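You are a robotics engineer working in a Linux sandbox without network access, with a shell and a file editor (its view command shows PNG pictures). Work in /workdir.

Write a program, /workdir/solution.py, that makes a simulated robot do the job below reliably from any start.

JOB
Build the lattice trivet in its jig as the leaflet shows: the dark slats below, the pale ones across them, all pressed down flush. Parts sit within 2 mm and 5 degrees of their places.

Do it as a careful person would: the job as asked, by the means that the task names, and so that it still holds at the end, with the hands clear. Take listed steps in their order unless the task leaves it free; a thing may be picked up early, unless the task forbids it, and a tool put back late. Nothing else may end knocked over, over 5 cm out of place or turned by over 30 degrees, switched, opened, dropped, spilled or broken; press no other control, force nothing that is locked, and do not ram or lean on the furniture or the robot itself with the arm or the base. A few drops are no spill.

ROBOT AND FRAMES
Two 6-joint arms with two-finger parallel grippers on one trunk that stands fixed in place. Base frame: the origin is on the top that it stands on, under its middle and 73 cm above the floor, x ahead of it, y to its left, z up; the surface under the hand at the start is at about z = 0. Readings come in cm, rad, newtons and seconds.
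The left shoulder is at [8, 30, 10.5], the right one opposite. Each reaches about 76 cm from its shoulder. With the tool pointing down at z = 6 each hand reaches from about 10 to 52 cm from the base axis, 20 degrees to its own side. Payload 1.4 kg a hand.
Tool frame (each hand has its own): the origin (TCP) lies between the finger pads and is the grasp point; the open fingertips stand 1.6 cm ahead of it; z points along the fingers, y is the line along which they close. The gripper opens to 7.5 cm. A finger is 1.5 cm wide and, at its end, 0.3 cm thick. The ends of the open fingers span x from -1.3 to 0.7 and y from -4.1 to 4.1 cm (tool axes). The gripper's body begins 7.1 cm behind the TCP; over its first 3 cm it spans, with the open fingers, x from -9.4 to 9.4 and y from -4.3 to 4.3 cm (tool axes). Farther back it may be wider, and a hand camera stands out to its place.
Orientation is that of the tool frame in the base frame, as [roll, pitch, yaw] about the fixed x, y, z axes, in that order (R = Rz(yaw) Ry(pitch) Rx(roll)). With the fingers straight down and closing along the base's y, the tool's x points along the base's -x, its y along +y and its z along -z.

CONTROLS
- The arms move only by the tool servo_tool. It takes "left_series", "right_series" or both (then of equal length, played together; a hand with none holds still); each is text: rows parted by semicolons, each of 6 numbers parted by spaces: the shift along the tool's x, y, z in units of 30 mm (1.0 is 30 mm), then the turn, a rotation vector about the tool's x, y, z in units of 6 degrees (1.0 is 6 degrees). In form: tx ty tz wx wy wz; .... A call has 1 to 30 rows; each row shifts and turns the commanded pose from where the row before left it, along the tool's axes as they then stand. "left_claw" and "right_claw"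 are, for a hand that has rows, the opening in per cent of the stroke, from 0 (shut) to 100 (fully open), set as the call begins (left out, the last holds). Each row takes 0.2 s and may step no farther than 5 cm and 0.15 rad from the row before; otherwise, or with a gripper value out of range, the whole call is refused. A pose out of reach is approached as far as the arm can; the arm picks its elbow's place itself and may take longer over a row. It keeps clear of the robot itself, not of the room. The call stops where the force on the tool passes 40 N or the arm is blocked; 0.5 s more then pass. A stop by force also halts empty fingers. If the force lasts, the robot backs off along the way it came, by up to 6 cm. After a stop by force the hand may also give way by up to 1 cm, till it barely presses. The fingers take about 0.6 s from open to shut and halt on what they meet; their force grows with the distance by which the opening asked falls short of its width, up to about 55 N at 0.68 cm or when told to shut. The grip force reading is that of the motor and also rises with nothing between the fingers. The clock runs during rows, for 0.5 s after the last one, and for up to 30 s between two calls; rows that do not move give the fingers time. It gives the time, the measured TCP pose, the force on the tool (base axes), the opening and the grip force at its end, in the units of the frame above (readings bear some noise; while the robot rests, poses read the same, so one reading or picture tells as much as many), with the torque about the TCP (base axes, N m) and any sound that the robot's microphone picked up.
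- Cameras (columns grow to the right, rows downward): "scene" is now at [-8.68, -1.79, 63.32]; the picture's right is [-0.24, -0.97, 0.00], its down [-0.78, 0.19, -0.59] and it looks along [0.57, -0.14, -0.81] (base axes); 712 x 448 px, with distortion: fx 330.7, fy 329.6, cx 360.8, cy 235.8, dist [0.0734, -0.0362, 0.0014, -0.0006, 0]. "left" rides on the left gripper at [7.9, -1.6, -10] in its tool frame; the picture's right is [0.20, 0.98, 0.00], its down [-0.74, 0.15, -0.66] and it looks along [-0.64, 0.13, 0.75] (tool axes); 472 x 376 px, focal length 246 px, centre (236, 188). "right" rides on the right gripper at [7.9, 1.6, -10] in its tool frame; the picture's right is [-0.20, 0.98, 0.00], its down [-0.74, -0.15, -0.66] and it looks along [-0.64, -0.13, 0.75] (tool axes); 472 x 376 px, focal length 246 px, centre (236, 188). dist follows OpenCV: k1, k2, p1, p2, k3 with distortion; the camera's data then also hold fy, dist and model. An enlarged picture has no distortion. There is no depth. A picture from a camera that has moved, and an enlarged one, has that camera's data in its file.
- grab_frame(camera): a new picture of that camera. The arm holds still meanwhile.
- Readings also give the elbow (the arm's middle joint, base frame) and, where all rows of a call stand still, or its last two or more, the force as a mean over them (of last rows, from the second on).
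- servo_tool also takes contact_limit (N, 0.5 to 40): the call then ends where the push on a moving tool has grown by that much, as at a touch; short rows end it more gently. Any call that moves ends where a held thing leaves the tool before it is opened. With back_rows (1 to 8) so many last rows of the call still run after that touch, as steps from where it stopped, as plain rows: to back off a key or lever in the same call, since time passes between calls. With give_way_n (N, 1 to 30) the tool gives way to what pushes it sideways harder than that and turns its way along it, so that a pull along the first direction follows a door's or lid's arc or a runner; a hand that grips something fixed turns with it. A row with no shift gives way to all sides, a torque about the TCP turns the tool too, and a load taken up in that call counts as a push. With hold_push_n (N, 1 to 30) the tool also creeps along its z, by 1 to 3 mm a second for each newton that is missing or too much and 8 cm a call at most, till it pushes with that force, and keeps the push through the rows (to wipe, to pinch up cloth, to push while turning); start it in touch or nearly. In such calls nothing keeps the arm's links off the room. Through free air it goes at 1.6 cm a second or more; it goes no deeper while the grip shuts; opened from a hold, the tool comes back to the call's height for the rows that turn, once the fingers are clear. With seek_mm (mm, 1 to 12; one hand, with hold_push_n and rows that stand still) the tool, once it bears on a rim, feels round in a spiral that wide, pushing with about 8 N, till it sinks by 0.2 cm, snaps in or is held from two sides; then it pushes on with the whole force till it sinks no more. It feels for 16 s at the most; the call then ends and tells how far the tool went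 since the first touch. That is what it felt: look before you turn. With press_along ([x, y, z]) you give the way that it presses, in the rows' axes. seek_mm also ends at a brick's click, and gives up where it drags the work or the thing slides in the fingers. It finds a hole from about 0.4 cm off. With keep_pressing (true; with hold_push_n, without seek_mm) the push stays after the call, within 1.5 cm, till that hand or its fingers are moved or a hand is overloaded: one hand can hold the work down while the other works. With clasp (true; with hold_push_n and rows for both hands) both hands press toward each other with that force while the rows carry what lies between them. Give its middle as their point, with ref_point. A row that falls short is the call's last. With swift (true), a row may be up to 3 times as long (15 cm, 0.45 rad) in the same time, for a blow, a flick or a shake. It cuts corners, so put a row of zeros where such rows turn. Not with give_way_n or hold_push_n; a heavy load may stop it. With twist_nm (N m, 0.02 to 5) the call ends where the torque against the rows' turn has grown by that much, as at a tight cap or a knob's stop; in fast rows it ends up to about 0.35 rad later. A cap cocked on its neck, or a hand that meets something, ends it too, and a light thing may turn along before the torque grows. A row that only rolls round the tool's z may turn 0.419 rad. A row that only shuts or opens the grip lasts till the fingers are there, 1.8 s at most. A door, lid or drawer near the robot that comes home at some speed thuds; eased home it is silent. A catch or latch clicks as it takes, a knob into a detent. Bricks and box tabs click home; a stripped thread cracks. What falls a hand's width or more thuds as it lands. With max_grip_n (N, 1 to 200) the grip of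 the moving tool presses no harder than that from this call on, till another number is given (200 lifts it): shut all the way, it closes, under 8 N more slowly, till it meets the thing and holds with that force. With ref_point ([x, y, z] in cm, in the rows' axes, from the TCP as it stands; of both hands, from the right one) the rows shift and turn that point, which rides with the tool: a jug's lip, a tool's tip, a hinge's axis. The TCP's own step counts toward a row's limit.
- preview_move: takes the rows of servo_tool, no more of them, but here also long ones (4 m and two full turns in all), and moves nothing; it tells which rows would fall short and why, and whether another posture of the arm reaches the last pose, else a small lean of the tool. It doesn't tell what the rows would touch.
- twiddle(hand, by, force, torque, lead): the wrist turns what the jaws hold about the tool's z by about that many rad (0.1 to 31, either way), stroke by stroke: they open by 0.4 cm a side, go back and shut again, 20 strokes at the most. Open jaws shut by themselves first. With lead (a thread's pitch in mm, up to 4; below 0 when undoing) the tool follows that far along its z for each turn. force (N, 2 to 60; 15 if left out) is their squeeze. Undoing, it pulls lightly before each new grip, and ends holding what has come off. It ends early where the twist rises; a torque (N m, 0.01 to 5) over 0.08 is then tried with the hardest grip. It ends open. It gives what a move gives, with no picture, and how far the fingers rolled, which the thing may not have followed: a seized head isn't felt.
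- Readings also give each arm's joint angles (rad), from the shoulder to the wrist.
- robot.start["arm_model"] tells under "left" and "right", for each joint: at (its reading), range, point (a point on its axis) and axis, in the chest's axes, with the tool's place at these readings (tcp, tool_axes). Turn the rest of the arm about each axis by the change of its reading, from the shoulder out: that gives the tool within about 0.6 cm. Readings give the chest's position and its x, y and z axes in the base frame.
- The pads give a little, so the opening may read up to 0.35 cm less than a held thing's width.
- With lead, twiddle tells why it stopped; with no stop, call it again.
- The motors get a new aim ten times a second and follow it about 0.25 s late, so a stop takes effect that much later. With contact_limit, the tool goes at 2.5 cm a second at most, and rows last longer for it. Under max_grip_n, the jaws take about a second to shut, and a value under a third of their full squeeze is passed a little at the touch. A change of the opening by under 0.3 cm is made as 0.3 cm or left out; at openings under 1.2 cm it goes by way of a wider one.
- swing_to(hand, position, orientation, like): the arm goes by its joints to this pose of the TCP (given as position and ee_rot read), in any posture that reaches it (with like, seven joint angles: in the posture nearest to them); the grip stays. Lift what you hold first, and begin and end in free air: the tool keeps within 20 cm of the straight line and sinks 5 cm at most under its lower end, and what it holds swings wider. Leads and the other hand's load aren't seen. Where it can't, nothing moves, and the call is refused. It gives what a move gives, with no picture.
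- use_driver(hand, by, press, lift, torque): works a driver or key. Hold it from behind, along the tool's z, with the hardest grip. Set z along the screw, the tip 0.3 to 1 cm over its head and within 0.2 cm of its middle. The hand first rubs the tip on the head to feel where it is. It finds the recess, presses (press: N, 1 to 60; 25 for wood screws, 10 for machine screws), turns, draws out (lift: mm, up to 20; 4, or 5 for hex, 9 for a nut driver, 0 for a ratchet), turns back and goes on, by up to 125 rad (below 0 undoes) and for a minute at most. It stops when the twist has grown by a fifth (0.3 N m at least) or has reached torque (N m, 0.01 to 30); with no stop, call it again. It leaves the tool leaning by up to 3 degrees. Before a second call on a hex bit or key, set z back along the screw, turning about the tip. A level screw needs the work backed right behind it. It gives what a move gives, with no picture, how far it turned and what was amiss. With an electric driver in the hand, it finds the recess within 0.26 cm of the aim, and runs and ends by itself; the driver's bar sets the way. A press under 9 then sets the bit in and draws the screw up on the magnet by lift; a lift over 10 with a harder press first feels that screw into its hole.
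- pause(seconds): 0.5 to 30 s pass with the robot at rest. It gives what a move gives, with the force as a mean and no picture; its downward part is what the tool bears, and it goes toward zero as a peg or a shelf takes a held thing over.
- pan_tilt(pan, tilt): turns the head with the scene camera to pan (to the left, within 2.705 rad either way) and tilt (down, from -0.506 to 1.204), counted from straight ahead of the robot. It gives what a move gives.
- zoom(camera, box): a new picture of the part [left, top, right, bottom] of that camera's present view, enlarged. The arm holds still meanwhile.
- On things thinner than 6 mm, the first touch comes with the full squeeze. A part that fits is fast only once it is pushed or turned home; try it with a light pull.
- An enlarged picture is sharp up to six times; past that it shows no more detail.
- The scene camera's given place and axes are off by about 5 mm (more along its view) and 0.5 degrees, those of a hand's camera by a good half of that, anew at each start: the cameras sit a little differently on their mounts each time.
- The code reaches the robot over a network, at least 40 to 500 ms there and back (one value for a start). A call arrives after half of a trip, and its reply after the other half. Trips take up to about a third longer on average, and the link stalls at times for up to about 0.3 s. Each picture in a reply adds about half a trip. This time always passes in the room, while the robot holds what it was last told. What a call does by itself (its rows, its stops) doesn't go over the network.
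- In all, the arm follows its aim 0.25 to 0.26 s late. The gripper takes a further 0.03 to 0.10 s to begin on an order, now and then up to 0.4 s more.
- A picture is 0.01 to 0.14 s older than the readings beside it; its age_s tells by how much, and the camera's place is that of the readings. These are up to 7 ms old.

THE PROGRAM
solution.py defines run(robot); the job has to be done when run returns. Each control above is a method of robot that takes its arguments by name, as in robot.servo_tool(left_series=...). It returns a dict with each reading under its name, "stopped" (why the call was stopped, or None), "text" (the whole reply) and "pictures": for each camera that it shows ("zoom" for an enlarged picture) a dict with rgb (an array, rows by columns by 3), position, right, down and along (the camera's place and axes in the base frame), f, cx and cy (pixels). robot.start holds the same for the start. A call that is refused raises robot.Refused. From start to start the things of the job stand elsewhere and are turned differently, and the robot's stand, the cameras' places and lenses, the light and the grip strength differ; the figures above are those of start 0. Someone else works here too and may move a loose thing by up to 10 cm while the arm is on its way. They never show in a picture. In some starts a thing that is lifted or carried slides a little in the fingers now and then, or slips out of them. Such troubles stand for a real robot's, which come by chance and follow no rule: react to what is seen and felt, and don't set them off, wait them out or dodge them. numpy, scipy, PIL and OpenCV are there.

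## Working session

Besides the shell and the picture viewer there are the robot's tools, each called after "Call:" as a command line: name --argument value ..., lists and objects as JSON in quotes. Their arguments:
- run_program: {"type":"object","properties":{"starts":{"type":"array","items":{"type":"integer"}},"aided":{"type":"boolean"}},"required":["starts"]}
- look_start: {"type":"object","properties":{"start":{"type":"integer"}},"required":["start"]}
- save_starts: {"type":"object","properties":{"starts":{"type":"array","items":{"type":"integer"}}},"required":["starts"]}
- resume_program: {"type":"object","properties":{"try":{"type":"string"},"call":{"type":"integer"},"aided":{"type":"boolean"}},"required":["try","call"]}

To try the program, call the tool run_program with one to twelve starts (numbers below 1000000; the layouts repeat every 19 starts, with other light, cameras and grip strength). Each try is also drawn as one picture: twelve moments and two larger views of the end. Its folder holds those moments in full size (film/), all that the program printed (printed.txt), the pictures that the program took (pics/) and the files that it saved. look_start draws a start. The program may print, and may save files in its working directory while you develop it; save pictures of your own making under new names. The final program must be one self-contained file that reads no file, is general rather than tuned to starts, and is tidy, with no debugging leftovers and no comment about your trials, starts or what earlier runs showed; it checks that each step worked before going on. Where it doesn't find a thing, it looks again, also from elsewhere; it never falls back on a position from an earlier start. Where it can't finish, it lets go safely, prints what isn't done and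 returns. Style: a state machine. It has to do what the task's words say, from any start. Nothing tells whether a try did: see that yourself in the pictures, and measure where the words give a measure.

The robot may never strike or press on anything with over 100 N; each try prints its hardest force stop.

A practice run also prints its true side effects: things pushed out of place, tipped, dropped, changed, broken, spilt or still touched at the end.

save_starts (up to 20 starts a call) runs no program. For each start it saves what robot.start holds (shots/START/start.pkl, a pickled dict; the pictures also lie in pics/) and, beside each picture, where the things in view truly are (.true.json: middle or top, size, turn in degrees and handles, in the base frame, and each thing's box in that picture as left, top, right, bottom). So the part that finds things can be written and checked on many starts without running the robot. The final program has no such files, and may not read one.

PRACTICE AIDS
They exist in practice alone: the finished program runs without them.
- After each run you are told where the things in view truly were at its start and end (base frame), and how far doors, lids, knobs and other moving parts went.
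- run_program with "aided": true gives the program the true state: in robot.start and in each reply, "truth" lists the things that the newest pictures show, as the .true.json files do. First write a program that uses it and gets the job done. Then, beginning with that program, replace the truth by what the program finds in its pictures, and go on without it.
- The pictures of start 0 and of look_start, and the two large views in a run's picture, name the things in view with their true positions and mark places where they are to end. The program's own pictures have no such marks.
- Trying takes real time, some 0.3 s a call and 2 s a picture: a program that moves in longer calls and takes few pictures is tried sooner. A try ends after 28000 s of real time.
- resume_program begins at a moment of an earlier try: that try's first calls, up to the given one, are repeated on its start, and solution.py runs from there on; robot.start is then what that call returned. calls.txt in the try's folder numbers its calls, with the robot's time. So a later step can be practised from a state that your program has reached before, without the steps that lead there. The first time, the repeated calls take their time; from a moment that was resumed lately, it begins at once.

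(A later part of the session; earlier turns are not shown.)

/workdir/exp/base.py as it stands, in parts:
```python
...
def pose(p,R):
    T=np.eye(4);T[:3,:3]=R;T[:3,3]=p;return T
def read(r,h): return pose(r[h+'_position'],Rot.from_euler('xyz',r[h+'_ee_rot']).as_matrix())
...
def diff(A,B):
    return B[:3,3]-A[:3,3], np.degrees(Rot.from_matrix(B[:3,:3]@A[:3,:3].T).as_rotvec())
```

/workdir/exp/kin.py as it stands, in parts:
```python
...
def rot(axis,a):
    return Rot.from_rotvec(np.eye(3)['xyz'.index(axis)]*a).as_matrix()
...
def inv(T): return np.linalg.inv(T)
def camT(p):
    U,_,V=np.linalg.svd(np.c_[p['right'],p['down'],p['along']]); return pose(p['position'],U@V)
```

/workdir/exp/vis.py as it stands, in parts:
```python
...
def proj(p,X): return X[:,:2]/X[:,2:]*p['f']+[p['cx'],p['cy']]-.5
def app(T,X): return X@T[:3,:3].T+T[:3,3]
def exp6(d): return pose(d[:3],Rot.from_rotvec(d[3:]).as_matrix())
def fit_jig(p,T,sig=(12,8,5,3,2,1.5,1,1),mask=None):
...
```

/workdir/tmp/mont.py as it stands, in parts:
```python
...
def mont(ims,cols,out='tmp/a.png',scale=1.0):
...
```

View /workdir/tmp/a.png

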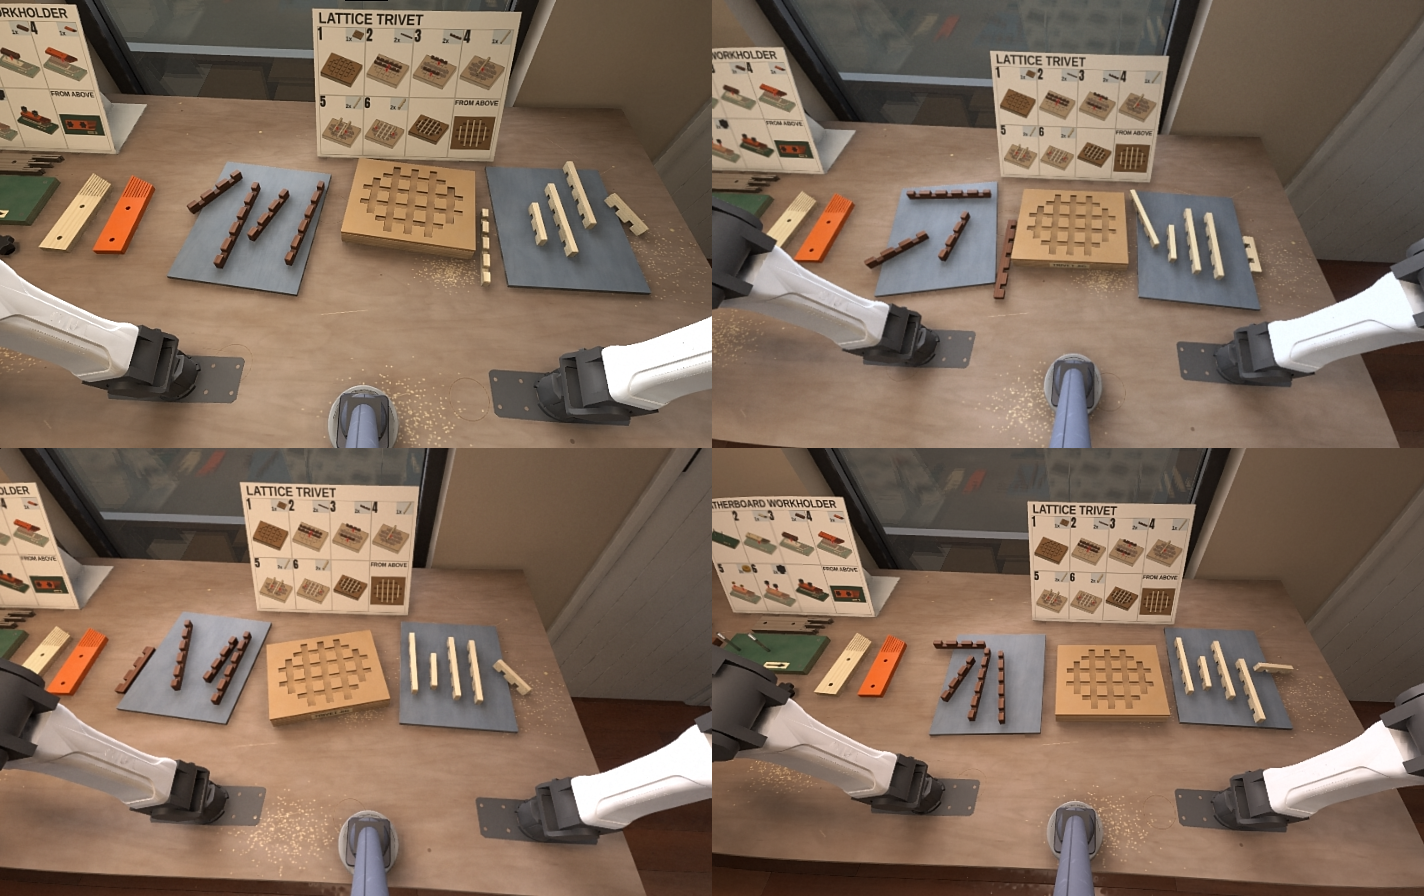

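Call:
run_program --starts '[23,24,25,26,27,28,29,30,31,32,33,34]' --aided true

```text
start 23: the program ran to its end; ended at 79 s after 41 calls; force stops 0; side effects: none; picture: runs/008_start23/film.png
truly, at the start (base frame, cm): trivet jig middle [38.0, 4.1, 2.0], turned -90.0 degrees; long walnut slat middle [36.7, 36.3, 2.0], turned -2.0 degrees; long walnut slat middle [47.1, 26.7, 2.0], turned -4.0 degrees; short walnut slat middle [32.3, 26.8, 2.0], turned -104.0 degrees; short walnut slat middle [47.7, 30.6, 2.0], turned 2.0 degrees; long maple slat middle [38.3, -16.8, 2.0], turned 6.0 degrees; long maple slat middle [38.1, -27.7, 2.0], turned -1.0 degrees; long maple slat middle [37.2, -32.4, 2.0], turned -2.0 degrees; short maple slat middle [38.0, -23.1, 2.0], turned -3.0 degrees; short maple slat middle [32.9, -39.2, 2.0], turned -151.0 degrees; dark slat board middle [38.6, 33.3, 0.5], turned -90.0 degrees; pale slat board middle [38.1, -27.7, 0.5], turned -92.0 degrees; orange featherboard middle [38.4, 61.0, 0.7], turned 1.0 degrees; trivet leaflet middle [66.0, 1.2, 13.3], turned -92.0 degrees; new featherboard middle [38.4, 70.5, 0.7], turned -4.0 degrees
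truly, at the end (base frame, cm): trivet jig middle [38.0, 4.1, 2.0], turned -90.0 degrees; long walnut slat middle [36.7, 36.3, 2.0], turned -2.0 degrees; long walnut slat middle [47.1, 26.7, 2.0], turned -4.0 degrees; short walnut slat middle [32.3, 26.8, 2.0], turned -104.0 degrees; short walnut slat middle [47.7, 30.6, 2.0], turned 2.0 degrees; long maple slat middle [38.3, -16.8, 2.0], turned 6.0 degrees; long maple slat middle [38.1, -27.7, 2.0], turned -1.0 degrees; long maple slat middle [37.2, -32.4, 2.0], turned -2.0 degrees; short maple slat middle [38.0, -23.1, 2.0], turned -3.0 degrees; short maple slat middle [32.9, -39.2, 2.0], turned -151.0 degrees; orange featherboard middle [38.4, 61.0, 0.7], turned 1.0 degrees; dark slat board middle [38.6, 33.3, 0.5], turned -90.0 degrees; pale slat board middle [38.1, -27.7, 0.5], turned -92.0 degrees; new featherboard middle [38.4, 70.5, 0.7], turned -4.0 degrees
(array([ 0.199,  0.103, -0.245]), array([-0.201, -0.049, -0.485])) None
(array([-0.061, -0.033, -0.095]), array([ 0.292, -0.243,  0.109])) None

start 24: the program ran to its end; ended at 76 s after 42 calls; force stops 0; side effects: none; picture: runs/008_start24/film.png
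truly, at the start (base frame, cm): trivet jig middle [40.0, -3.0, 2.0], turned -90.0 degrees; long walnut slat middle [35.8, 29.5, 2.0], turned 179.0 degrees; long walnut slat middle [36.0, 16.8, 2.0], turned -162.0 degrees; short walnut slat middle [49.2, 30.0, 2.0], turned 97.0 degrees; short walnut slat middle [39.1, 34.2, 2.0], turned 170.0 degrees; long maple slat middle [41.3, -22.7, 2.0], turned 1.0 degrees; long maple slat middle [40.4, -32.3, 2.0], turned 0.0 degrees; long maple slat middle [39.5, -37.1, 2.0], turned -1.0 degrees; short maple slat middle [36.1, -27.6, 2.0], turned -168.0 degrees; short maple slat middle [42.9, -44.0, 2.0], turned -165.0 degrees; dark slat board middle [38.7, 28.8, 0.5], turned -88.0 degrees; pale slat board middle [40.4, -32.3, 0.5], turned -91.0 degrees; orange featherboard middle [38.4, 56.0, 0.7], turned 1.0 degrees; new featherboard middle [38.4, 65.5, 0.7], turned -4.0 degrees; trivet leaflet middle [68.2, -3.6, 13.3], turned -90.0 degrees
truly, at the end (base frame, cm): trivet jig middle [40.0, -3.0, 2.0], turned -90.0 degrees; long walnut slat middle [35.8, 29.5, 2.0], turned 179.0 degrees; long walnut slat middle [36.0, 16.8, 2.0], turned -162.0 degrees; short walnut slat middle [49.2, 30.0, 2.0], turned 97.0 degrees; short walnut slat middle [39.1, 34.2, 2.0], turned 170.0 degrees; long maple slat middle [41.3, -22.7, 2.0], turned 1.0 degrees; long maple slat middle [40.4, -32.3, 2.0], turned 0.0 degrees; long maple slat middle [39.5, -37.1, 2.0], turned -1.0 degrees; short maple slat middle [36.1, -27.6, 2.0], turned -168.0 degrees; short maple slat middle [42.9, -44.0, 2.0], turned -165.0 degrees; orange featherboard middle [38.4, 56.0, 0.7], turned 1.0 degrees; new featherboard middle [38.4, 65.5, 0.7], turned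 -4.0 degrees; pale slat board middle [40.4, -32.3, 0.5], turned -91.0 degrees; dark slat board middle [38.7, 28.8, 0.5], turned -88.0 degrees
(array([-0.071,  0.013, -0.055]), array([-0.216,  0.063, -0.068])) None
(array([ 0.109, -0.423, -0.025]), array([-0.091, -0.079,  0.208])) None

start 25: the program ran to its end; ended at 78 s after 41 calls; force stops 0; side effects: none; picture: runs/008_start25/film.png
truly, at the start (base frame, cm): trivet jig middle [21.8, -4.9, 2.0], turned -20.0 degrees; long walnut slat middle [27.5, 30.5, 2.0], turned -2.0 degrees; long walnut slat middle [23.5, 16.2, 2.0], turned 174.0 degrees; short walnut slat middle [29.5, 24.5, 2.0], turned 2.0 degrees; short walnut slat middle [32.2, 39.7, 2.0], turned 71.0 degrees; long maple slat middle [30.5, -24.1, 2.0], turned 3.0 degrees; long maple slat middle [37.3, -32.1, 2.0], turned 6.0 degrees; long maple slat middle [22.7, -37.5, 2.0], turned -177.0 degrees; short maple slat middle [28.7, -47.1, 1.9], turned 109.0 degrees; short maple slat middle [36.4, -45.7, 2.0], turned 145.0 degrees; dark slat board middle [29.5, 27.5, 0.5], turned -90.0 degrees; pale slat board middle [29.9, -33.7, 0.5], turned -89.0 degrees; orange featherboard middle [28.4, 56.0, 0.7], turned 1.0 degrees; trivet leaflet middle [57.4, -3.5, 13.3], turned -91.0 degrees; new featherboard middle [28.4, 65.5, 0.7], turned -4.0 degrees
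truly, at the end (base frame, cm): trivet jig middle [21.8, -4.9, 2.0], turned -20.0 degrees; long walnut slat middle [27.5, 30.5, 2.0], turned -2.0 degrees; long walnut slat middle [23.5, 16.2, 2.0], turned 174.0 degrees; short walnut slat middle [29.5, 24.5, 2.0], turned 2.0 degrees; short walnut slat middle [32.2, 39.7, 2.0], turned 71.0 degrees; long maple slat middle [30.5, -24.1, 2.0], turned 3.0 degrees; long maple slat middle [37.3, -32.1, 2.0], turned 6.0 degrees; long maple slat middle [22.7, -37.5, 2.0], turned -177.0 degrees; short maple slat middle [28.7, -47.1, 1.9], turned 109.0 degrees; short maple slat middle [36.4, -45.7, 2.0], turned 145.0 degrees; orange featherboard middle [28.4, 56.0, 0.7], turned 1.0 degrees; pale slat board middle [29.9, -33.7, 0.5], turned -89.0 degrees; new featherboard middle [28.4, 65.5, 0.7], turned -4.0 degrees; dark slat board middle [29.5, 27.5, 0.5], turned -90.0 degrees; black star knob middle [18.5, 75.5, 1.4], turned 90.0 degrees; black star knob middle [18.5, 83.5, 1.4], turned 90.0 degrees
(array([-0.051,  0.063, -0.095]), array([-0.216,  0.063, -0.068])) None
(array([-0.011,  0.147, -0.125]), array([ 0.029, -0.038,  0.2  ])) None

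start 26: the program ran to its end; ended at 71 s after 41 calls; force stops 0; side effects: none; picture: runs/008_start26/film.png
truly, at the start (base frame, cm): trivet jig middle [33.5, 11.6, 2.0], turned 23.0 degrees; long walnut slat middle [32.1, 54.0, 2.0], turned 57.0 degrees; long walnut slat middle [38.5, 33.8, 2.0], turned 0.0 degrees; short walnut slat middle [32.5, 38.5, 2.0], turned 1.0 degrees; short walnut slat middle [46.5, 53.2, 2.0], turned -14.0 degrees; long maple slat middle [36.6, -7.6, 2.0], turned 175.0 degrees; long maple slat middle [39.5, -18.5, 2.0], turned 1.0 degrees; long maple slat middle [38.7, -23.3, 2.0], turned 0.0 degrees; short maple slat middle [37.9, -13.7, 2.0], turned -1.0 degrees; short maple slat middle [31.6, -31.8, 1.1], turned 0.0 degrees; pale slat board middle [39.5, -18.5, 0.5], turned -90.0 degrees; dark slat board middle [39.5, 42.5, 0.5], turned -90.0 degrees; trivet leaflet middle [67.5, 12.7, 13.3], turned -92.0 degrees; orange featherboard middle [38.4, 71.0, 0.7], turned 1.0 degrees
truly, at the end (base frame, cm): trivet jig middle [33.5, 11.6, 2.0], turned 23.0 degrees; long walnut slat middle [32.1, 54.0, 2.0], turned 57.0 degrees; long walnut slat middle [38.5, 33.8, 2.0], turned 0.0 degrees; short walnut slat middle [32.5, 38.5, 2.0], turned 1.0 degrees; short walnut slat middle [46.5, 53.2, 2.0], turned -14.0 degrees; long maple slat middle [36.6, -7.6, 2.0], turned 175.0 degrees; long maple slat middle [39.5, -18.5, 2.0], turned 1.0 degrees; long maple slat middle [38.7, -23.3, 2.0], turned 0.0 degrees; short maple slat middle [37.9, -13.7, 2.0], turned -1.0 degrees; short maple slat middle [31.6, -31.8, 1.1], turned 0.0 degrees; dark slat board middle [39.5, 42.5, 0.5], turned -90.0 degrees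; orange featherboard middle [38.4, 71.0, 0.7], turned 1.0 degrees; pale slat board middle [39.5, -18.5, 0.5], turned -90.0 degrees
(array([-0.031,  0.113, -0.105]), array([-0.029, -0.038, -0.085])) None
(array([-0.001, -0.173,  0.045]), array([0.23 , 0.176, 0.281])) None

start 27: the program ran to its end; ended at 76 s after 41 calls; force stops 0; side effects: none; picture: runs/008_start27/film.png
truly, at the start (base frame, cm): trivet jig middle [40.0, 2.0, 2.0], turned -90.0 degrees; long walnut slat middle [41.3, 33.6, 2.0], turned -176.0 degrees; long walnut slat middle [46.3, 17.8, 0.6], turned -172.0 degrees; short walnut slat middle [38.8, 28.7, 2.0], turned 9.0 degrees; short walnut slat middle [34.4, 42.2, 2.0], turned -133.0 degrees; long maple slat middle [47.3, -22.2, 2.0], turned -88.0 degrees; long maple slat middle [33.8, -28.1, 2.0], turned -170.0 degrees; long maple slat middle [38.2, -33.3, 2.0], turned -1.0 degrees; short maple slat middle [33.9, -20.5, 2.0], turned 15.0 degrees; short maple slat middle [43.4, -44.1, 0.6], turned 0.0 degrees; dark slat board middle [38.4, 31.7, 0.5], turned -83.0 degrees; pale slat board middle [39.1, -28.6, 0.5], turned -91.0 degrees; orange featherboard middle [38.4, 61.0, 0.7], turned 1.0 degrees; trivet leaflet middle [67.9, 2.9, 13.3], turned -89.0 degrees; new featherboard middle [38.4, 70.5, 0.7], turned -4.0 degrees
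truly, at the end (base frame, cm): trivet jig middle [40.0, 2.0, 2.0], turned -90.0 degrees; long walnut slat middle [41.3, 33.6, 2.0], turned -176.0 degrees; long walnut slat middle [46.3, 17.8, 0.6], turned -172.0 degrees; short walnut slat middle [38.8, 28.7, 2.0], turned 9.0 degrees; short walnut slat middle [34.4, 42.2, 2.0], turned -133.0 degrees; long maple slat middle [47.3, -22.2, 2.0], turned -88.0 degrees; long maple slat middle [33.8, -28.1, 2.0], turned -170.0 degrees; long maple slat middle [38.2, -33.3, 2.0], turned -1.0 degrees; short maple slat middle [33.9, -20.5, 2.0], turned 15.0 degrees; short maple slat middle [43.4, -44.1, 0.6], turned 0.0 degrees; orange featherboard middle [38.4, 61.0, 0.7], turned 1.0 degrees; dark slat board middle [38.4, 31.7, 0.5], turned -83.0 degrees; pale slat board middle [39.1, -28.6, 0.5], turned -91.0 degrees; new featherboard middle [38.4, 70.5, 0.7], turned -4.0 degrees; black star knob middle [28.5, 80.5, 1.4], turned 90.0 degrees; black star knob middle [28.5, 88.5, 1.4], turned 90.0 degrees
(array([ 0.099,  0.093, -0.145]), array([-0.15 ,  0.004, -0.02 ])) None
(array([ 0.079, -0.073, -0.045]), array([0.216, 0.064, 0.297])) None

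start 28: the program ran to its end; ended at 81 s after 41 calls; force stops 0; side effects: none; picture: runs/008_start28/film.png
truly, at the start (base frame, cm): trivet jig middle [34.2, 5.6, 2.0], turned -80.0 degrees; long walnut slat middle [31.5, 40.8, 2.0], turned -178.0 degrees; long walnut slat middle [32.9, 26.8, 2.0], turned 3.0 degrees; short walnut slat middle [33.6, 32.6, 2.0], turned 5.0 degrees; short walnut slat middle [27.0, 36.5, 2.0], turned -1.0 degrees; long maple slat middle [35.3, -13.9, 2.0], turned 2.0 degrees; long maple slat middle [34.5, -23.5, 2.0], turned 1.0 degrees; long maple slat middle [32.2, -28.7, 2.0], turned -4.0 degrees; short maple slat middle [37.3, -18.0, 2.0], turned 16.0 degrees; short maple slat middle [40.2, -38.8, 1.1], turned 166.0 degrees; dark slat board middle [33.5, 35.6, 0.5], turned -87.0 degrees; pale slat board middle [34.5, -23.5, 0.5], turned -90.0 degrees; trivet leaflet middle [62.5, 7.0, 13.3], turned -90.0 degrees; orange featherboard middle [33.4, 66.0, 0.7], turned 1.0 degrees
truly, at the end (base frame, cm): trivet jig middle [34.2, 5.6, 2.0], turned -80.0 degrees; long walnut slat middle [31.5, 40.8, 2.0], turned -178.0 degrees; long walnut slat middle [32.9, 26.8, 2.0], turned 3.0 degrees; short walnut slat middle [33.6, 32.6, 2.0], turned 5.0 degrees; short walnut slat middle [27.0, 36.5, 2.0], turned -1.0 degrees; long maple slat middle [35.3, -13.9, 2.0], turned 2.0 degrees; long maple slat middle [34.5, -23.5, 2.0], turned 1.0 degrees; long maple slat middle [32.2, -28.7, 2.0], turned -4.0 degrees; short maple slat middle [37.3, -18.0, 2.0], turned 16.0 degrees; short maple slat middle [40.2, -38.8, 1.1], turned 166.0 degrees; dark slat board middle [33.5, 35.6, 0.5], turned -87.0 degrees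; orange featherboard middle [33.4, 66.0, 0.7], turned 1.0 degrees; pale slat board middle [34.5, -23.5, 0.5], turned -90.0 degrees
(array([ 0.069,  0.033, -0.225]), array([-0.427, -0.089, -0.028])) None
(array([ 0.009, -0.143, -0.085]), array([ 0.42 , -0.146,  0.036])) None

start 29: the program ran to its end; ended at 72 s after 41 calls; force stops 0; side effects: none; picture: runs/008_start29/film.png
truly, at the start (base frame, cm): trivet jig middle [32.3, 1.9, 2.0], turned -113.0 degrees; long walnut slat middle [37.5, 35.5, 2.0], turned -2.0 degrees; long walnut slat middle [38.5, 23.8, 2.0], turned 0.0 degrees; short walnut slat middle [39.5, 29.5, 2.0], turned 2.0 degrees; short walnut slat middle [41.0, 44.5, 2.0], turned 177.0 degrees; long maple slat middle [40.3, -18.9, 2.0], turned 2.0 degrees; long maple slat middle [39.5, -28.5, 2.0], turned 1.0 degrees; long maple slat middle [35.0, -41.9, 1.9], turned -88.0 degrees; short maple slat middle [43.4, -23.6, 2.0], turned -14.0 degrees; short maple slat middle [42.3, -39.0, 2.0], turned 44.0 degrees; dark slat board middle [39.5, 32.5, 0.5], turned -90.0 degrees; pale slat board middle [39.5, -28.5, 0.5], turned -90.0 degrees; orange featherboard middle [38.4, 61.0, 0.7], turned 1.0 degrees; trivet leaflet middle [66.3, 3.6, 13.3], turned -90.0 degrees; new featherboard middle [38.4, 70.5, 0.7], turned -4.0 degrees
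truly, at the end (base frame, cm): trivet jig middle [32.3, 1.9, 2.0], turned -113.0 degrees; long walnut slat middle [37.5, 35.5, 2.0], turned -2.0 degrees; long walnut slat middle [38.5, 23.8, 2.0], turned 0.0 degrees; short walnut slat middle [39.5, 29.5, 2.0], turned 2.0 degrees; short walnut slat middle [41.0, 44.5, 2.0], turned 177.0 degrees; long maple slat middle [40.3, -18.9, 2.0], turned 2.0 degrees; long maple slat middle [39.5, -28.5, 2.0], turned 1.0 degrees; long maple slat middle [35.0, -41.9, 1.9], turned -88.0 degrees; short maple slat middle [43.4, -23.6, 2.0], turned -14.0 degrees; short maple slat middle [42.3, -39.0, 2.0], turned 44.0 degrees; orange featherboard middle [38.4, 61.0, 0.7], turned 1.0 degrees; dark slat board middle [39.5, 32.5, 0.5], turned -90.0 degrees; pale slat board middle [39.5, -28.5, 0.5], turned -90.0 degrees; new featherboard middle [38.4, 70.5, 0.7], turned -4.0 degrees
(array([-0.021,  0.133, -0.235]), array([-0.216,  0.063,  0.104])) None
(array([ 0.249, -0.203, -0.025]), array([ 0.086, -0.045,  0.429])) None

start 30: the program ran to its end; ended at 66 s after 41 calls; force stops 0; side effects: none; picture: runs/008_start30/film.png
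truly, at the start (base frame, cm): trivet jig middle [41.9, -3.7, 2.0], turned 100.0 degrees; long walnut slat middle [32.5, 26.6, 2.0], turned 0.0 degrees; long walnut slat middle [39.2, 17.7, 2.0], turned 2.0 degrees; short walnut slat middle [40.0, 23.4, 2.0], turned 4.0 degrees; short walnut slat middle [48.1, 34.5, 2.0], turned -6.0 degrees; long maple slat middle [37.9, -23.9, 2.0], turned 0.0 degrees; long maple slat middle [36.7, -33.4, 2.0], turned -1.0 degrees; long maple slat middle [35.7, -38.2, 2.0], turned -2.0 degrees; short maple slat middle [46.5, -27.8, 2.0], turned -178.0 degrees; short maple slat middle [40.0, -42.1, 2.0], turned -11.0 degrees; dark slat board middle [39.9, 26.4, 0.5], turned -88.0 degrees; pale slat board middle [36.7, -33.4, 0.5], turned -92.0 degrees; orange featherboard middle [38.4, 56.0, 0.7], turned 1.0 degrees; new featherboard middle [38.4, 65.5, 0.7], turned -4.0 degrees; trivet leaflet middle [67.2, -2.4, 13.3], turned -90.0 degrees
truly, at the end (base frame, cm): trivet jig middle [41.9, -3.7, 2.0], turned 100.0 degrees; long walnut slat middle [32.5, 26.6, 2.0], turned 0.0 degrees; long walnut slat middle [39.2, 17.7, 2.0], turned 2.0 degrees; short walnut slat middle [40.0, 23.4, 2.0], turned 4.0 degrees; short walnut slat middle [48.1, 34.5, 2.0], turned -6.0 degrees; long maple slat middle [37.9, -23.9, 2.0], turned 0.0 degrees; long maple slat middle [36.7, -33.4, 2.0], turned -1.0 degrees; long maple slat middle [35.7, -38.2, 2.0], turned -2.0 degrees; short maple slat middle [46.5, -27.8, 2.0], turned -178.0 degrees; short maple slat middle [40.0, -42.1, 2.0], turned -11.0 degrees; orange featherboard middle [38.4, 56.0, 0.7], turned 1.0 degrees; pale slat board middle [36.7, -33.4, 0.5], turned -92.0 degrees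; new featherboard middle [38.4, 65.5, 0.7], turned -4.0 degrees; dark slat board middle [39.9, 26.4, 0.5], turned -88.0 degrees
(array([ 0.069,  0.153, -0.065]), array([-0.102,  0.078, -0.297])) None
(array([ 0.009, -0.083, -0.145]), array([ 0.201, -0.049,  0.313])) None

start 31: the program ran to its end; ended at 67 s after 41 calls; force stops 0; side effects: none; picture: runs/008_start31/film.png
truly, at the start (base frame, cm): trivet jig middle [38.1, -0.8, 2.0], turned 180.0 degrees; long walnut slat middle [36.7, 33.2, 2.0], turned -9.0 degrees; long walnut slat middle [36.3, 21.4, 2.0], turned -7.0 degrees; short walnut slat middle [38.0, 27.0, 2.0], turned -5.0 degrees; short walnut slat middle [37.3, 40.2, 2.0], turned -170.0 degrees; long maple slat middle [36.3, -19.7, 2.0], turned 0.0 degrees; long maple slat middle [34.0, -41.2, 2.0], turned 3.0 degrees; long maple slat middle [34.1, -34.0, 2.0], turned -2.0 degrees; short maple slat middle [33.7, -24.4, 2.0], turned -3.0 degrees; short maple slat middle [37.7, -28.4, 2.0], turned 2.0 degrees; dark slat board middle [38.4, 29.9, 0.5], turned -97.0 degrees; pale slat board middle [35.1, -29.2, 0.5], turned -92.0 degrees; orange featherboard middle [38.4, 61.0, 0.7], turned 1.0 degrees; trivet leaflet middle [66.8, 2.9, 13.3], turned -91.0 degrees; new featherboard middle [38.4, 70.5, 0.7], turned -4.0 degrees
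truly, at the end (base frame, cm): trivet jig middle [38.1, -0.8, 2.0], turned 180.0 degrees; long walnut slat middle [36.7, 33.2, 2.0], turned -9.0 degrees; long walnut slat middle [36.3, 21.4, 2.0], turned -7.0 degrees; short walnut slat middle [38.0, 27.0, 2.0], turned -5.0 degrees; short walnut slat middle [37.3, 40.2, 2.0], turned -170.0 degrees; long maple slat middle [36.3, -19.7, 2.0], turned 0.0 degrees; long maple slat middle [34.0, -41.2, 2.0], turned 3.0 degrees; long maple slat middle [34.1, -34.0, 2.0], turned -2.0 degrees; short maple slat middle [33.7, -24.4, 2.0], turned -3.0 degrees; short maple slat middle [37.7, -28.4, 2.0], turned 2.0 degrees; orange featherboard middle [38.4, 61.0, 0.7], turned 1.0 degrees; pale slat board middle [35.1, -29.2, 0.5], turned -92.0 degrees; new featherboard middle [38.4, 70.5, 0.7], turned -4.0 degrees; dark slat board middle [38.4, 29.9, 0.5], turned -97.0 degrees
(array([-0.041,  0.023, -0.235]), array([-0.173,  0.183, -0.166])) None
(array([0.089, 0.127, 0.055]), array([ 0.193, -0.116,  0.093])) None

start 32: the program ran to its end; ended at 72 s after 41 calls; force stops 0; side effects: none; picture: runs/008_start32/film.png
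truly, at the start (base frame, cm): trivet jig middle [35.3, 7.2, 2.0], turned -84.0 degrees; long walnut slat middle [36.2, 47.0, 2.0], turned -170.0 degrees; long walnut slat middle [37.6, 33.3, 2.0], turned 177.0 degrees; short walnut slat middle [36.3, 37.3, 2.0], turned 4.0 degrees; short walnut slat middle [39.4, 25.3, 0.6], turned -180.0 degrees; long maple slat middle [38.3, -14.4, 2.0], turned 2.0 degrees; long maple slat middle [38.1, -20.7, 2.0], turned -20.0 degrees; long maple slat middle [32.5, -31.0, 2.0], turned 1.0 degrees; short maple slat middle [48.1, -9.5, 0.6], turned -177.0 degrees; short maple slat middle [44.4, -34.6, 2.0], turned -8.0 degrees; pale slat board middle [37.6, -24.0, 0.5], turned -90.0 degrees; dark slat board middle [36.2, 40.3, 0.5], turned -88.0 degrees; trivet leaflet middle [67.0, 5.6, 13.3], turned -87.0 degrees; orange featherboard middle [38.4, 66.0, 0.7], turned 1.0 degrees
truly, at the end (base frame, cm): trivet jig middle [35.3, 7.2, 2.0], turned -84.0 degrees; long walnut slat middle [36.2, 47.0, 2.0], turned -170.0 degrees; long walnut slat middle [37.6, 33.3, 2.0], turned 177.0 degrees; short walnut slat middle [36.3, 37.3, 2.0], turned 4.0 degrees; short walnut slat middle [39.4, 25.3, 0.6], turned -180.0 degrees; long maple slat middle [38.3, -14.4, 2.0], turned 2.0 degrees; long maple slat middle [38.1, -20.7, 2.0], turned -20.0 degrees; long maple slat middle [32.5, -31.0, 2.0], turned 1.0 degrees; short maple slat middle [48.1, -9.5, 0.6], turned -177.0 degrees; short maple slat middle [44.4, -34.6, 2.0], turned -8.0 degrees; dark slat board middle [36.2, 40.3, 0.5], turned -88.0 degrees; orange featherboard middle [38.4, 66.0, 0.7], turned 1.0 degrees; pale slat board middle [37.6, -24.0, 0.5], turned -90.0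 degrees
(array([ 0.019,  0.053, -0.115]), array([-0.216,  0.063, -0.068])) None
(array([ 0.049, -0.053, -0.035]), array([ 0.079, -0.101,  0.036])) None

start 33: the program ran to its end; ended at 69 s after 41 calls; force stops 0; side effects: none; picture: runs/008_start33/film.png
truly, at the start (base frame, cm): trivet jig middle [40.0, -3.0, 2.0], turned -90.0 degrees; long walnut slat middle [36.8, 30.6, 2.0], turned -1.0 degrees; long walnut slat middle [38.1, 18.9, 2.0], turned 1.0 degrees; short walnut slat middle [38.9, 24.7, 2.0], turned 3.0 degrees; short walnut slat middle [33.1, 38.2, 2.0], turned -137.0 degrees; long maple slat middle [34.8, -19.8, 1.7], turned -177.0 degrees; long maple slat middle [36.0, -34.2, 2.0], turned -10.0 degrees; long maple slat middle [34.5, -42.5, 2.0], turned 172.0 degrees; short maple slat middle [48.4, -25.0, 2.0], turned 27.0 degrees; short maple slat middle [32.5, -45.5, 2.0], turned -14.0 degrees; dark slat board middle [38.9, 27.7, 0.5], turned -89.0 degrees; pale slat board middle [36.0, -34.2, 0.5], turned -101.0 degrees; orange featherboard middle [38.4, 56.0, 0.7], turned 1.0 degrees; trivet leaflet middle [67.3, -3.9, 13.3], turned -90.0 degrees; new featherboard middle [38.4, 65.5, 0.7], turned -4.0 degrees
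truly, at the end (base frame, cm): trivet jig middle [40.0, -3.0, 2.0], turned -90.0 degrees; long walnut slat middle [36.8, 30.6, 2.0], turned -1.0 degrees; long walnut slat middle [38.1, 18.9, 2.0], turned 1.0 degrees; short walnut slat middle [38.9, 24.7, 2.0], turned 3.0 degrees; short walnut slat middle [33.1, 38.2, 2.0], turned -137.0 degrees; long maple slat middle [34.8, -19.8, 1.7], turned -177.0 degrees; long maple slat middle [36.0, -34.2, 2.0], turned -10.0 degrees; long maple slat middle [34.5, -42.5, 2.0], turned 172.0 degrees; short maple slat middle [48.4, -25.0, 2.0], turned 27.0 degrees; short maple slat middle [32.5, -45.5, 2.0], turned -14.0 degrees; orange featherboard middle [38.4, 56.0, 0.7], turned 1.0 degrees; pale slat board middle [36.0, -34.2, 0.5], turned -101.0 degrees; new featherboard middle [38.4, 65.5, 0.7], turned -4.0 degrees; dark slat board middle [38.9, 27.7, 0.5], turned -89.0 degrees; black star knob middle [28.5, 75.5, 1.4], turned 90.0 degrees; black star knob middle [28.5, 83.5, 1.4], turned 90.0 degrees
(array([-0.011, -0.047, -0.005]), array([ 0.083, -0.013, -0.027])) None
(array([ 0.089,  0.017, -0.015]), array([0.23 , 0.176, 0.281])) None

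start 34: the program ran to its end; ended at 78 s after 41 calls; force stops 0; side effects: none; picture: runs/008_start34/film.png
truly, at the start (base frame, cm): trivet jig middle [37.6, 10.8, 2.0], turned -5.0 degrees; long walnut slat middle [36.4, 50.8, 1.9], turned 146.0 degrees; long walnut slat middle [30.7, 26.4, 2.0], turned 9.0 degrees; short walnut slat middle [28.8, 36.6, 2.0], turned 176.0 degrees; short walnut slat middle [43.7, 34.0, 2.0], turned -8.0 degrees; long maple slat middle [39.0, -9.9, 1.8], turned -150.0 degrees; long maple slat middle [34.5, -23.5, 2.0], turned 1.0 degrees; long maple slat middle [33.7, -28.3, 2.0], turned 0.0 degrees; short maple slat middle [32.9, -18.7, 2.0], turned -1.0 degrees; short maple slat middle [38.1, -36.6, 1.9], turned 82.0 degrees; dark slat board middle [35.1, 37.5, 0.5], turned -88.0 degrees; pale slat board middle [34.5, -23.5, 0.5], turned -90.0 degrees; trivet leaflet middle [62.7, 8.1, 13.3], turned -90.0 degrees; orange featherboard middle [33.4, 66.0, 0.7], turned 1.0 degrees
truly, at the end (base frame, cm): trivet jig middle [37.6, 10.8, 2.0], turned -5.0 degrees; long walnut slat middle [36.4, 50.8, 1.9], turned 146.0 degrees; long walnut slat middle [30.7, 26.4, 2.0], turned 9.0 degrees; short walnut slat middle [28.8, 36.6, 2.0], turned 176.0 degrees; short walnut slat middle [43.7, 34.0, 2.0], turned -8.0 degrees; long maple slat middle [39.0, -9.9, 1.8], turned -150.0 degrees; long maple slat middle [34.5, -23.5, 2.0], turned 1.0 degrees; long maple slat middle [33.7, -28.3, 2.0], turned 0.0 degrees; short maple slat middle [32.9, -18.7, 2.0], turned -1.0 degrees; short maple slat middle [38.1, -36.6, 1.9], turned 82.0 degrees; dark slat board middle [35.1, 37.5, 0.5], turned -88.0 degrees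; orange featherboard middle [33.4, 66.0, 0.7], turned 1.0 degrees; pale slat board middle [34.5, -23.5, 0.5], turned -90.0 degrees; new featherboard middle [33.4, 75.5, 0.7], turned -4.0 degrees
(array([0.139, 0.133, 0.055]), array([ 0.205, -0.065, -0.208])) None
(array([ 0.049, -0.013, -0.055]), array([0.23 , 0.176, 0.167])) None
```

Call:
run_program --starts '[35,36,37]' --aided true

```text
start 35: the program ran to its end; ended at 85 s after 41 calls; force stops 0; side effects: none; picture: runs/009_start35/film.png
truly, at the start (base frame, cm): trivet jig middle [31.6, -5.8, 2.0], turned -15.0 degrees; long walnut slat middle [44.1, 21.9, 2.0], turned 176.0 degrees; long walnut slat middle [33.9, 13.5, 0.6], turned 172.0 degrees; short walnut slat middle [46.6, 35.8, 2.0], turned -27.0 degrees; short walnut slat middle [44.9, 29.1, 2.0], turned 177.0 degrees; long maple slat middle [39.1, -24.2, 2.0], turned 1.0 degrees; long maple slat middle [33.7, -33.9, 2.0], turned -178.0 degrees; long maple slat middle [37.1, -38.5, 2.0], turned -1.0 degrees; short maple slat middle [39.8, -29.3, 2.0], turned 17.0 degrees; short maple slat middle [44.6, -43.5, 2.0], turned -157.0 degrees; dark slat board middle [38.5, 28.9, 0.5], turned -89.0 degrees; pale slat board middle [38.1, -33.8, 0.5], turned -91.0 degrees; orange featherboard middle [38.4, 56.0, 0.7], turned 1.0 degrees; trivet leaflet middle [66.6, -11.0, 13.3], turned -93.0 degrees; new featherboard middle [38.4, 65.5, 0.7], turned -4.0 degrees
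truly, at the end (base frame, cm): trivet jig middle [31.6, -5.8, 2.0], turned -15.0 degrees; long walnut slat middle [44.1, 21.9, 2.0], turned 176.0 degrees; long walnut slat middle [33.9, 13.5, 0.6], turned 172.0 degrees; short walnut slat middle [46.6, 35.8, 2.0], turned -27.0 degrees; short walnut slat middle [44.9, 29.1, 2.0], turned 177.0 degrees; long maple slat middle [39.1, -24.2, 2.0], turned 1.0 degrees; long maple slat middle [33.7, -33.9, 2.0], turned -178.0 degrees; long maple slat middle [37.1, -38.5, 2.0], turned -1.0 degrees; short maple slat middle [39.8, -29.3, 2.0], turned 17.0 degrees; short maple slat middle [44.6, -43.5, 2.0], turned -157.0 degrees; orange featherboard middle [38.4, 56.0, 0.7], turned 1.0 degrees; new featherboard middle [38.4, 65.5, 0.7], turned -4.0 degrees; pale slat board middle [38.1, -33.8, 0.5], turned -91.0 degrees; dark slat board middle [38.5, 28.9, 0.5], turned -89.0 degrees
(array([ 0.089,  0.063, -0.065]), array([-0.079, -0.101, -0.208])) None
(array([-0.001, -0.103,  0.015]), array([ 0.193, -0.116,  0.208])) None

start 36: the program ran to its end; ended at 70 s after 41 calls; force stops 0; side effects: none; picture: runs/009_start36/film.png
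truly, at the start (base frame, cm): trivet jig middle [40.0, 12.0, 2.0], turned -90.0 degrees; long walnut slat middle [48.0, 55.1, 2.0], turned -123.0 degrees; long walnut slat middle [44.8, 32.7, 2.0], turned -3.0 degrees; short walnut slat middle [37.7, 41.7, 2.0], turned 178.0 degrees; long maple slat middle [34.3, -5.1, 0.6], turned 176.0 degrees; long maple slat middle [47.2, -18.4, 2.0], turned 1.0 degrees; long maple slat middle [39.6, -24.7, 2.0], turned 3.0 degrees; short maple slat middle [38.3, -15.2, 2.0], turned 2.0 degrees; short maple slat middle [41.4, -27.5, 2.0], turned 180.0 degrees; pale slat board middle [40.1, -19.9, 0.5], turned -87.0 degrees; dark slat board middle [39.5, 42.5, 0.5], turned -90.0 degrees; trivet leaflet middle [68.0, 10.2, 13.3], turned -90.0 degrees; orange featherboard middle [38.4, 71.0, 0.7], turned 1.0 degrees
truly, at the end (base frame, cm): trivet jig middle [40.0, 12.0, 2.0], turned -90.0 degrees; long walnut slat middle [48.0, 55.1, 2.0], turned -123.0 degrees; long walnut slat middle [44.8, 32.7, 2.0], turned -3.0 degrees; short walnut slat middle [37.7, 41.7, 2.0], turned 178.0 degrees; short walnut slat middle [34.2, 55.5, 1.9], turned -132.0 degrees; long maple slat middle [34.3, -5.1, 0.6], turned 176.0 degrees; long maple slat middle [47.2, -18.4, 2.0], turned 1.0 degrees; long maple slat middle [39.6, -24.7, 2.0], turned 3.0 degrees; short maple slat middle [38.3, -15.2, 2.0], turned 2.0 degrees; short maple slat middle [41.4, -27.5, 2.0], turned 180.0 degrees; dark slat board middle [39.5, 42.5, 0.5], turned -90.0 degrees; orange featherboard middle [38.4, 71.0, 0.7], turned 1.0 degrees; pale slat board middle [40.1, -19.9, 0.5], turned -87.0 degrees; new featherboard middle [38.4, 80.5, 0.7], turned -4.0 degrees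; black star knob middle [28.5, 90.5, 1.4], turned 90.0 degrees
(array([ 0.039,  0.013, -0.015]), array([-0.216,  0.063, -0.011])) None
(array([-0.021, -0.043, -0.105]), array([0.23 , 0.176, 0.281])) None

start 37: the program ran to its end; ended at 71 s after 41 calls; force stops 0; side effects: none; picture: runs/009_start37/film.png
truly, at the start (base frame, cm): trivet jig middle [31.1, 12.2, 2.0], turned -116.0 degrees; long walnut slat middle [27.5, 45.5, 2.0], turned -2.0 degrees; long walnut slat middle [28.5, 33.8, 2.0], turned 0.0 degrees; short walnut slat middle [36.7, 39.2, 2.0], turned 165.0 degrees; short walnut slat middle [33.5, 54.7, 2.0], turned -171.0 degrees; long maple slat middle [30.3, -8.9, 2.0], turned 2.0 degrees; long maple slat middle [25.4, -13.3, 2.0], turned -172.0 degrees; long maple slat middle [22.2, -22.9, 2.0], turned 174.0 degrees; short maple slat middle [38.7, -22.7, 2.0], turned 18.0 degrees; short maple slat middle [27.1, -28.1, 2.0], turned -2.0 degrees; pale slat board middle [29.5, -18.5, 0.5], turned -90.0 degrees; dark slat board middle [29.5, 42.5, 0.5], turned -90.0 degrees; trivet leaflet middle [57.5, 12.0, 13.3], turned -90.0 degrees; orange featherboard middle [28.4, 71.0, 0.7], turned 1.0 degrees
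truly, at the end (base frame, cm): trivet jig middle [31.1, 12.2, 2.0], turned -116.0 degrees; long walnut slat middle [34.7, 47.9, 2.0], turned -2.0 degrees; long walnut slat middle [28.5, 33.8, 2.0], turned 0.0 degrees; short walnut slat middle [36.7, 39.2, 2.0], turned 165.0 degrees; short walnut slat middle [33.5, 54.7, 2.0], turned -171.0 degrees; long maple slat middle [30.3, -8.9, 2.0], turned 2.0 degrees; long maple slat middle [25.4, -13.3, 2.0], turned -172.0 degrees; long maple slat middle [22.2, -22.9, 2.0], turned 174.0 degrees; short maple slat middle [38.7, -22.7, 2.0], turned 18.0 degrees; short maple slat middle [27.1, -28.1, 2.0], turned -2.0 degrees; dark slat board middle [29.5, 42.5, 0.5], turned -90.0 degrees; orange featherboard middle [28.4, 71.0, 0.7], turned 1.0 degrees; pale slat board middle [29.5, -18.5, 0.5], turned -90.0 degrees; new featherboard middle [28.4, 80.5, 0.7], turned -4.0 degrees
(array([ 0.099,  0.023, -0.055]), array([-0.193, -0.116, -0.208])) None
(array([ 0.069, -0.093, -0.025]), array([0.173, 0.183, 0.166])) None
```

```bash
cd /workdir; df -h . | tail -1
```

```text
/dev/vda        252G  2.1G   80G   3% /
```

```bash
cd /workdir; cat > tmp/data.py <<'EOF'
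import glob,pickle
def runs():
    out={}
    for d in glob.glob('/workdir/runs/00[789]_start*'): out[int(d.split('start')[1])]=d
    return dict(sorted(out.items()))
def load(d):
    L=pickle.load(open(d+'/log.pkl','rb'))
    truth=[r for n,k,r in L if n=='grab_frame'][0]['truth']
    tiles=[r['pictures']['zoom'] for n,k,r in L if n=='zoom']
    hands=[];last=L[0][2]
    for n,k,r in L:
        if 'left_position' in r: last=r
        if n=='grab_frame' and k['camera']!='scene': hands.append((k['camera'],r['pictures'][k['camera']],last,r['truth']))
    return L,truth,tiles,hands
EOF
cat > tmp/t.py <<'EOF'
for f in ('base','kin','vis'): exec(open(f'exp/{f}.py').read())
import sys; sys.path.insert(0,'tmp'); from mont import mont; from data import *
def stitch(tiles,F=900):
    C=camT(tiles[0]);W,H=2000,800;cx,cy=1000,450
    out=np.zeros((H,W,3),np.uint8)
    for t in tiles:
        s=F/t['f'];A=np.array([[s,0,cx-s*t['cx']+.5*s-.5],[0,s,cy-s*t['cy']+.5*s-.5]])
        w=cv2.warpAffine(t['rgb'],A,(W,H),flags=cv2.INTER_LINEAR)
        m=cv2.warpAffine(np.ones(t['rgb'].shape[:2],np.float32),A,(W,H))>.999
        out[m]=w[m]
    return dict(tiles[0],rgb=out,f=F,cx=cx,cy=cy)
S=[];ims=[]
for s,d in runs().items():
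    L,truth,tiles,hands=load(d)
    p=stitch(tiles);C=camT(p)
    t=truth[0];J=pose(t['centre'][:2]+[3.9],rot('z',np.radians(t['yaw'])))
    rng=np.random.default_rng(0)
    best=max((fit_jig(p,inv(C@exp6(np.r_[0,0,0,rng.normal(size=3)*.01*(i>0)]))@J) for i in range(4)),key=lambda x:x[1])
    Ct=J@inv(best[0]); print(s,tiles[0]['f'],'%.0f %.2f'%best[1:3],*diff(C,Ct))
    col={}
    def samp(P): 
        u=np.round(proj(p,app(inv(Ct),P))).astype(int);ok=(u>=0).all(1)&(u<[2000,800]).all(1);u=u[ok];return p['rgb'][u[:,1],u[:,0]].astype(float)
    g=np.mgrid[-1:1:20j,-1:1:20j].reshape(2,-1).T
    col['jig']=samp(app(J,np.c_[g[:,0]*12.5,10+g[:,1]*.3,0*g[:,0]]))
    col['table']=samp(np.c_[g[:,0]*3+18,g[:,1]*10+t['centre'][1]+25,0*g[:,0]])
    for t in truth:
        T=pose(t['centre'],rot('z',np.radians(t['yaw'])))
        if t['name'].endswith('slat') and t['tilt']==0:
            k='dark' if 'walnut' in t['name'] else 'pale'
            col[k]=np.vstack([col.get(k,np.zeros((0,3))),samp(app(T,np.c_[g[:,0]*t['size'][0]*.45,g[:,1]*.3,0*g[:,0]+(.8 if k=='pale' else -.2)]))])
        if t['name']=='pale slat board': col['board']=samp(app(T,np.c_[g[:,0]*11,14+g[:,1],0*g[:,0]+.4]))
    print('    ',' '.join('%s %s (%.2f %.2f)'%(k,np.median(v,0).astype(int),*(-np.diff(np.median(np.log(v+1),0)))) for k,v in sorted(col.items())))
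    ims.append(p['rgb'][130:730,250:1750,::-1])
    S.append((s,p,Ct,truth))
pickle.dump(S,open('tmp/stitched.pkl','wb'))
mont([ims[i] for i in (1,8,13)],1,scale=.9)
EOF
python3 tmp/t.py
```

```text
19 1314.6 554 0.13 [ 0.65  -0.513 -0.653] [ 0.025 -0.202 -0.059]
     dark [70 42 26] (0.51 0.47) jig [184 142  95] (0.26 0.40) pale [223 195 153] (0.13 0.24) table [159 128 103] (0.22 0.22)
20 1100.7 541 0.13 [ 0.005 -0.505 -0.498] [-0.228  0.129 -0.094]
     dark [47 28 19] (0.50 0.37) jig [164 127  89] (0.25 0.35) pale [219 197 163] (0.11 0.19) table [129 130 110] (-0.00 0.17)
21 1148.9 536 0.14 [0.572 0.089 0.05 ] [ 0.336  0.234 -0.053]
     dark [57 34 24] (0.51 0.34) jig [187 136  90] (0.32 0.41) pale [231 193 152] (0.18 0.24) table [170 133 106] (0.24 0.23)
22 1071.0 554 0.12 [ 0.107  0.063 -0.029] [-0.098 -0.109 -0.793]
     board [88 87 89] (0.01 -0.02) dark [56 30 20] (0.61 0.39) jig [180 132  88] (0.31 0.40) pale [220 183 145] (0.18 0.23) table [145 112  89] (0.26 0.23)
23 1205.0 543 0.11 [ 0.319 -0.313 -0.673] [ 0.145 -0.41   0.399]
     dark [57 33 22] (0.53 0.39) jig [171 127  84] (0.30 0.41) pale [217 187 148] (0.15 0.23) table [161 129 103] (0.22 0.22)
24 1148.7 556 0.11 [-0.557 -0.132 -0.197] [-0.143 -0.23   0.245]
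     dark [54 32 22] (0.51 0.36) jig [165 122  82] (0.30 0.39) pale [198 169 133] (0.16 0.24) table [160 128 103] (0.22 0.22)
25 1068.6 543 0.09 [-0.032  0.338 -0.214] [-0.139  0.104 -0.209]
     board [93 91 90] (0.03 0.01) dark [89 54 37] (0.49 0.37) jig [201 148  95] (0.30 0.44) pale [202 168 127] (0.18 0.28) table [138 125 118] (0.10 0.05)
26 1196.3 564 0.08 [ 0.4   -0.128  0.411] [-0.062  0.08  -0.439]
     dark [51 30 20] (0.52 0.39) jig [202 153 105] (0.28 0.37) pale [229 195 154] (0.16 0.23) table [166 132 107] (0.23 0.21)
27 1082.4 555 0.12 [-0.368 -0.305  0.153] [-0.592 -0.168 -0.612]
     dark [91 55 39] (0.50 0.34) jig [170 123  80] (0.32 0.43) pale [224 187 144] (0.18 0.26) table [164 127 100] (0.25 0.24)
28 1196.8 544 0.13 [-0.082  0.05  -0.005] [0.051 0.123 0.176]
     dark [60 35 23] (0.53 0.41) jig [167 125  82] (0.29 0.42) pale [218 188 146] (0.15 0.25) table [129 120 100] (0.07 0.18)
29 1196.2 551 0.10 [-0.092  0.099 -0.503] [-0.368 -0.406  0.386]
     dark [55 33 22] (0.50 0.39) jig [169 128  84] (0.28 0.42) pale [218 188 147] (0.15 0.24) table [156 126  99] (0.21 0.24)
30 1114.9 531 0.15 [ 0.012  0.573 -0.819] [ 0.13   0.407 -0.201]
     dark [86 55 38] (0.44 0.36) jig [194 147  97] (0.28 0.41) pale [227 194 151] (0.15 0.25) table [169 135 107] (0.22 0.23)
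31 1267.7 542 0.10 [-0.247 -0.191 -0.585] [-0.533  0.77   1.041]
     dark [69 43 31] (0.46 0.32) jig [177 135  91] (0.27 0.39) pale [200 174 139] (0.14 0.22) table [163 133 108] (0.21 0.21)
32 1121.4 540 0.12 [ 0.266 -0.215 -0.164] [-0.106 -0.674 -0.415]
     dark [60 38 25] (0.45 0.41) jig [174 132  88] (0.27 0.40) pale [213 183 144] (0.15 0.24) table [157 125 100] (0.22 0.23)
33 1230.4 536 0.13 [-0.099  0.258 -0.062] [ 0.274 -0.086 -0.288]
     board [88 83 80] (0.06 0.04) dark [95 56 37] (0.52 0.41) jig [170 118  72] (0.36 0.49) pale [210 168 123] (0.22 0.31) table [162 120  90] (0.30 0.28)
34 1239.0 549 0.09 [-0.422  0.242  0.493] [0.649 0.053 0.268]
     dark [47 25 14] (0.61 0.55) jig [161 118  77] (0.31 0.42) pale [186 154 118] (0.19 0.26) table [128 102  81] (0.23 0.23)
35 1256.5 564 0.08 [-0.278 -0.039 -0.026] [ 0.123 -0.35  -0.277]
     dark [57 34 24] (0.51 0.34) jig [199 147  99] (0.30 0.39) pale [199 164 126] (0.19 0.26) table [169 132 105] (0.25 0.23)
36 1129.4 550 0.09 [ 0.08  -0.147 -0.075] [-0.09   0.074  0.091]
     dark [36 19 12] (0.59 0.46) jig [125  92  61] (0.30 0.41) pale [156 131 103] (0.17 0.24) table [119  94  75] (0.23 0.22)
37 1104.7 558 0.07 [ 1.074 -0.276 -0.418] [ 0.396 -0.371 -0.014]
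     dark [56 33 22] (0.52 0.39) jig [158 115  76] (0.32 0.41) pale [202 171 136] (0.17 0.23) table [119 113 111] (0.05 0.02)
```

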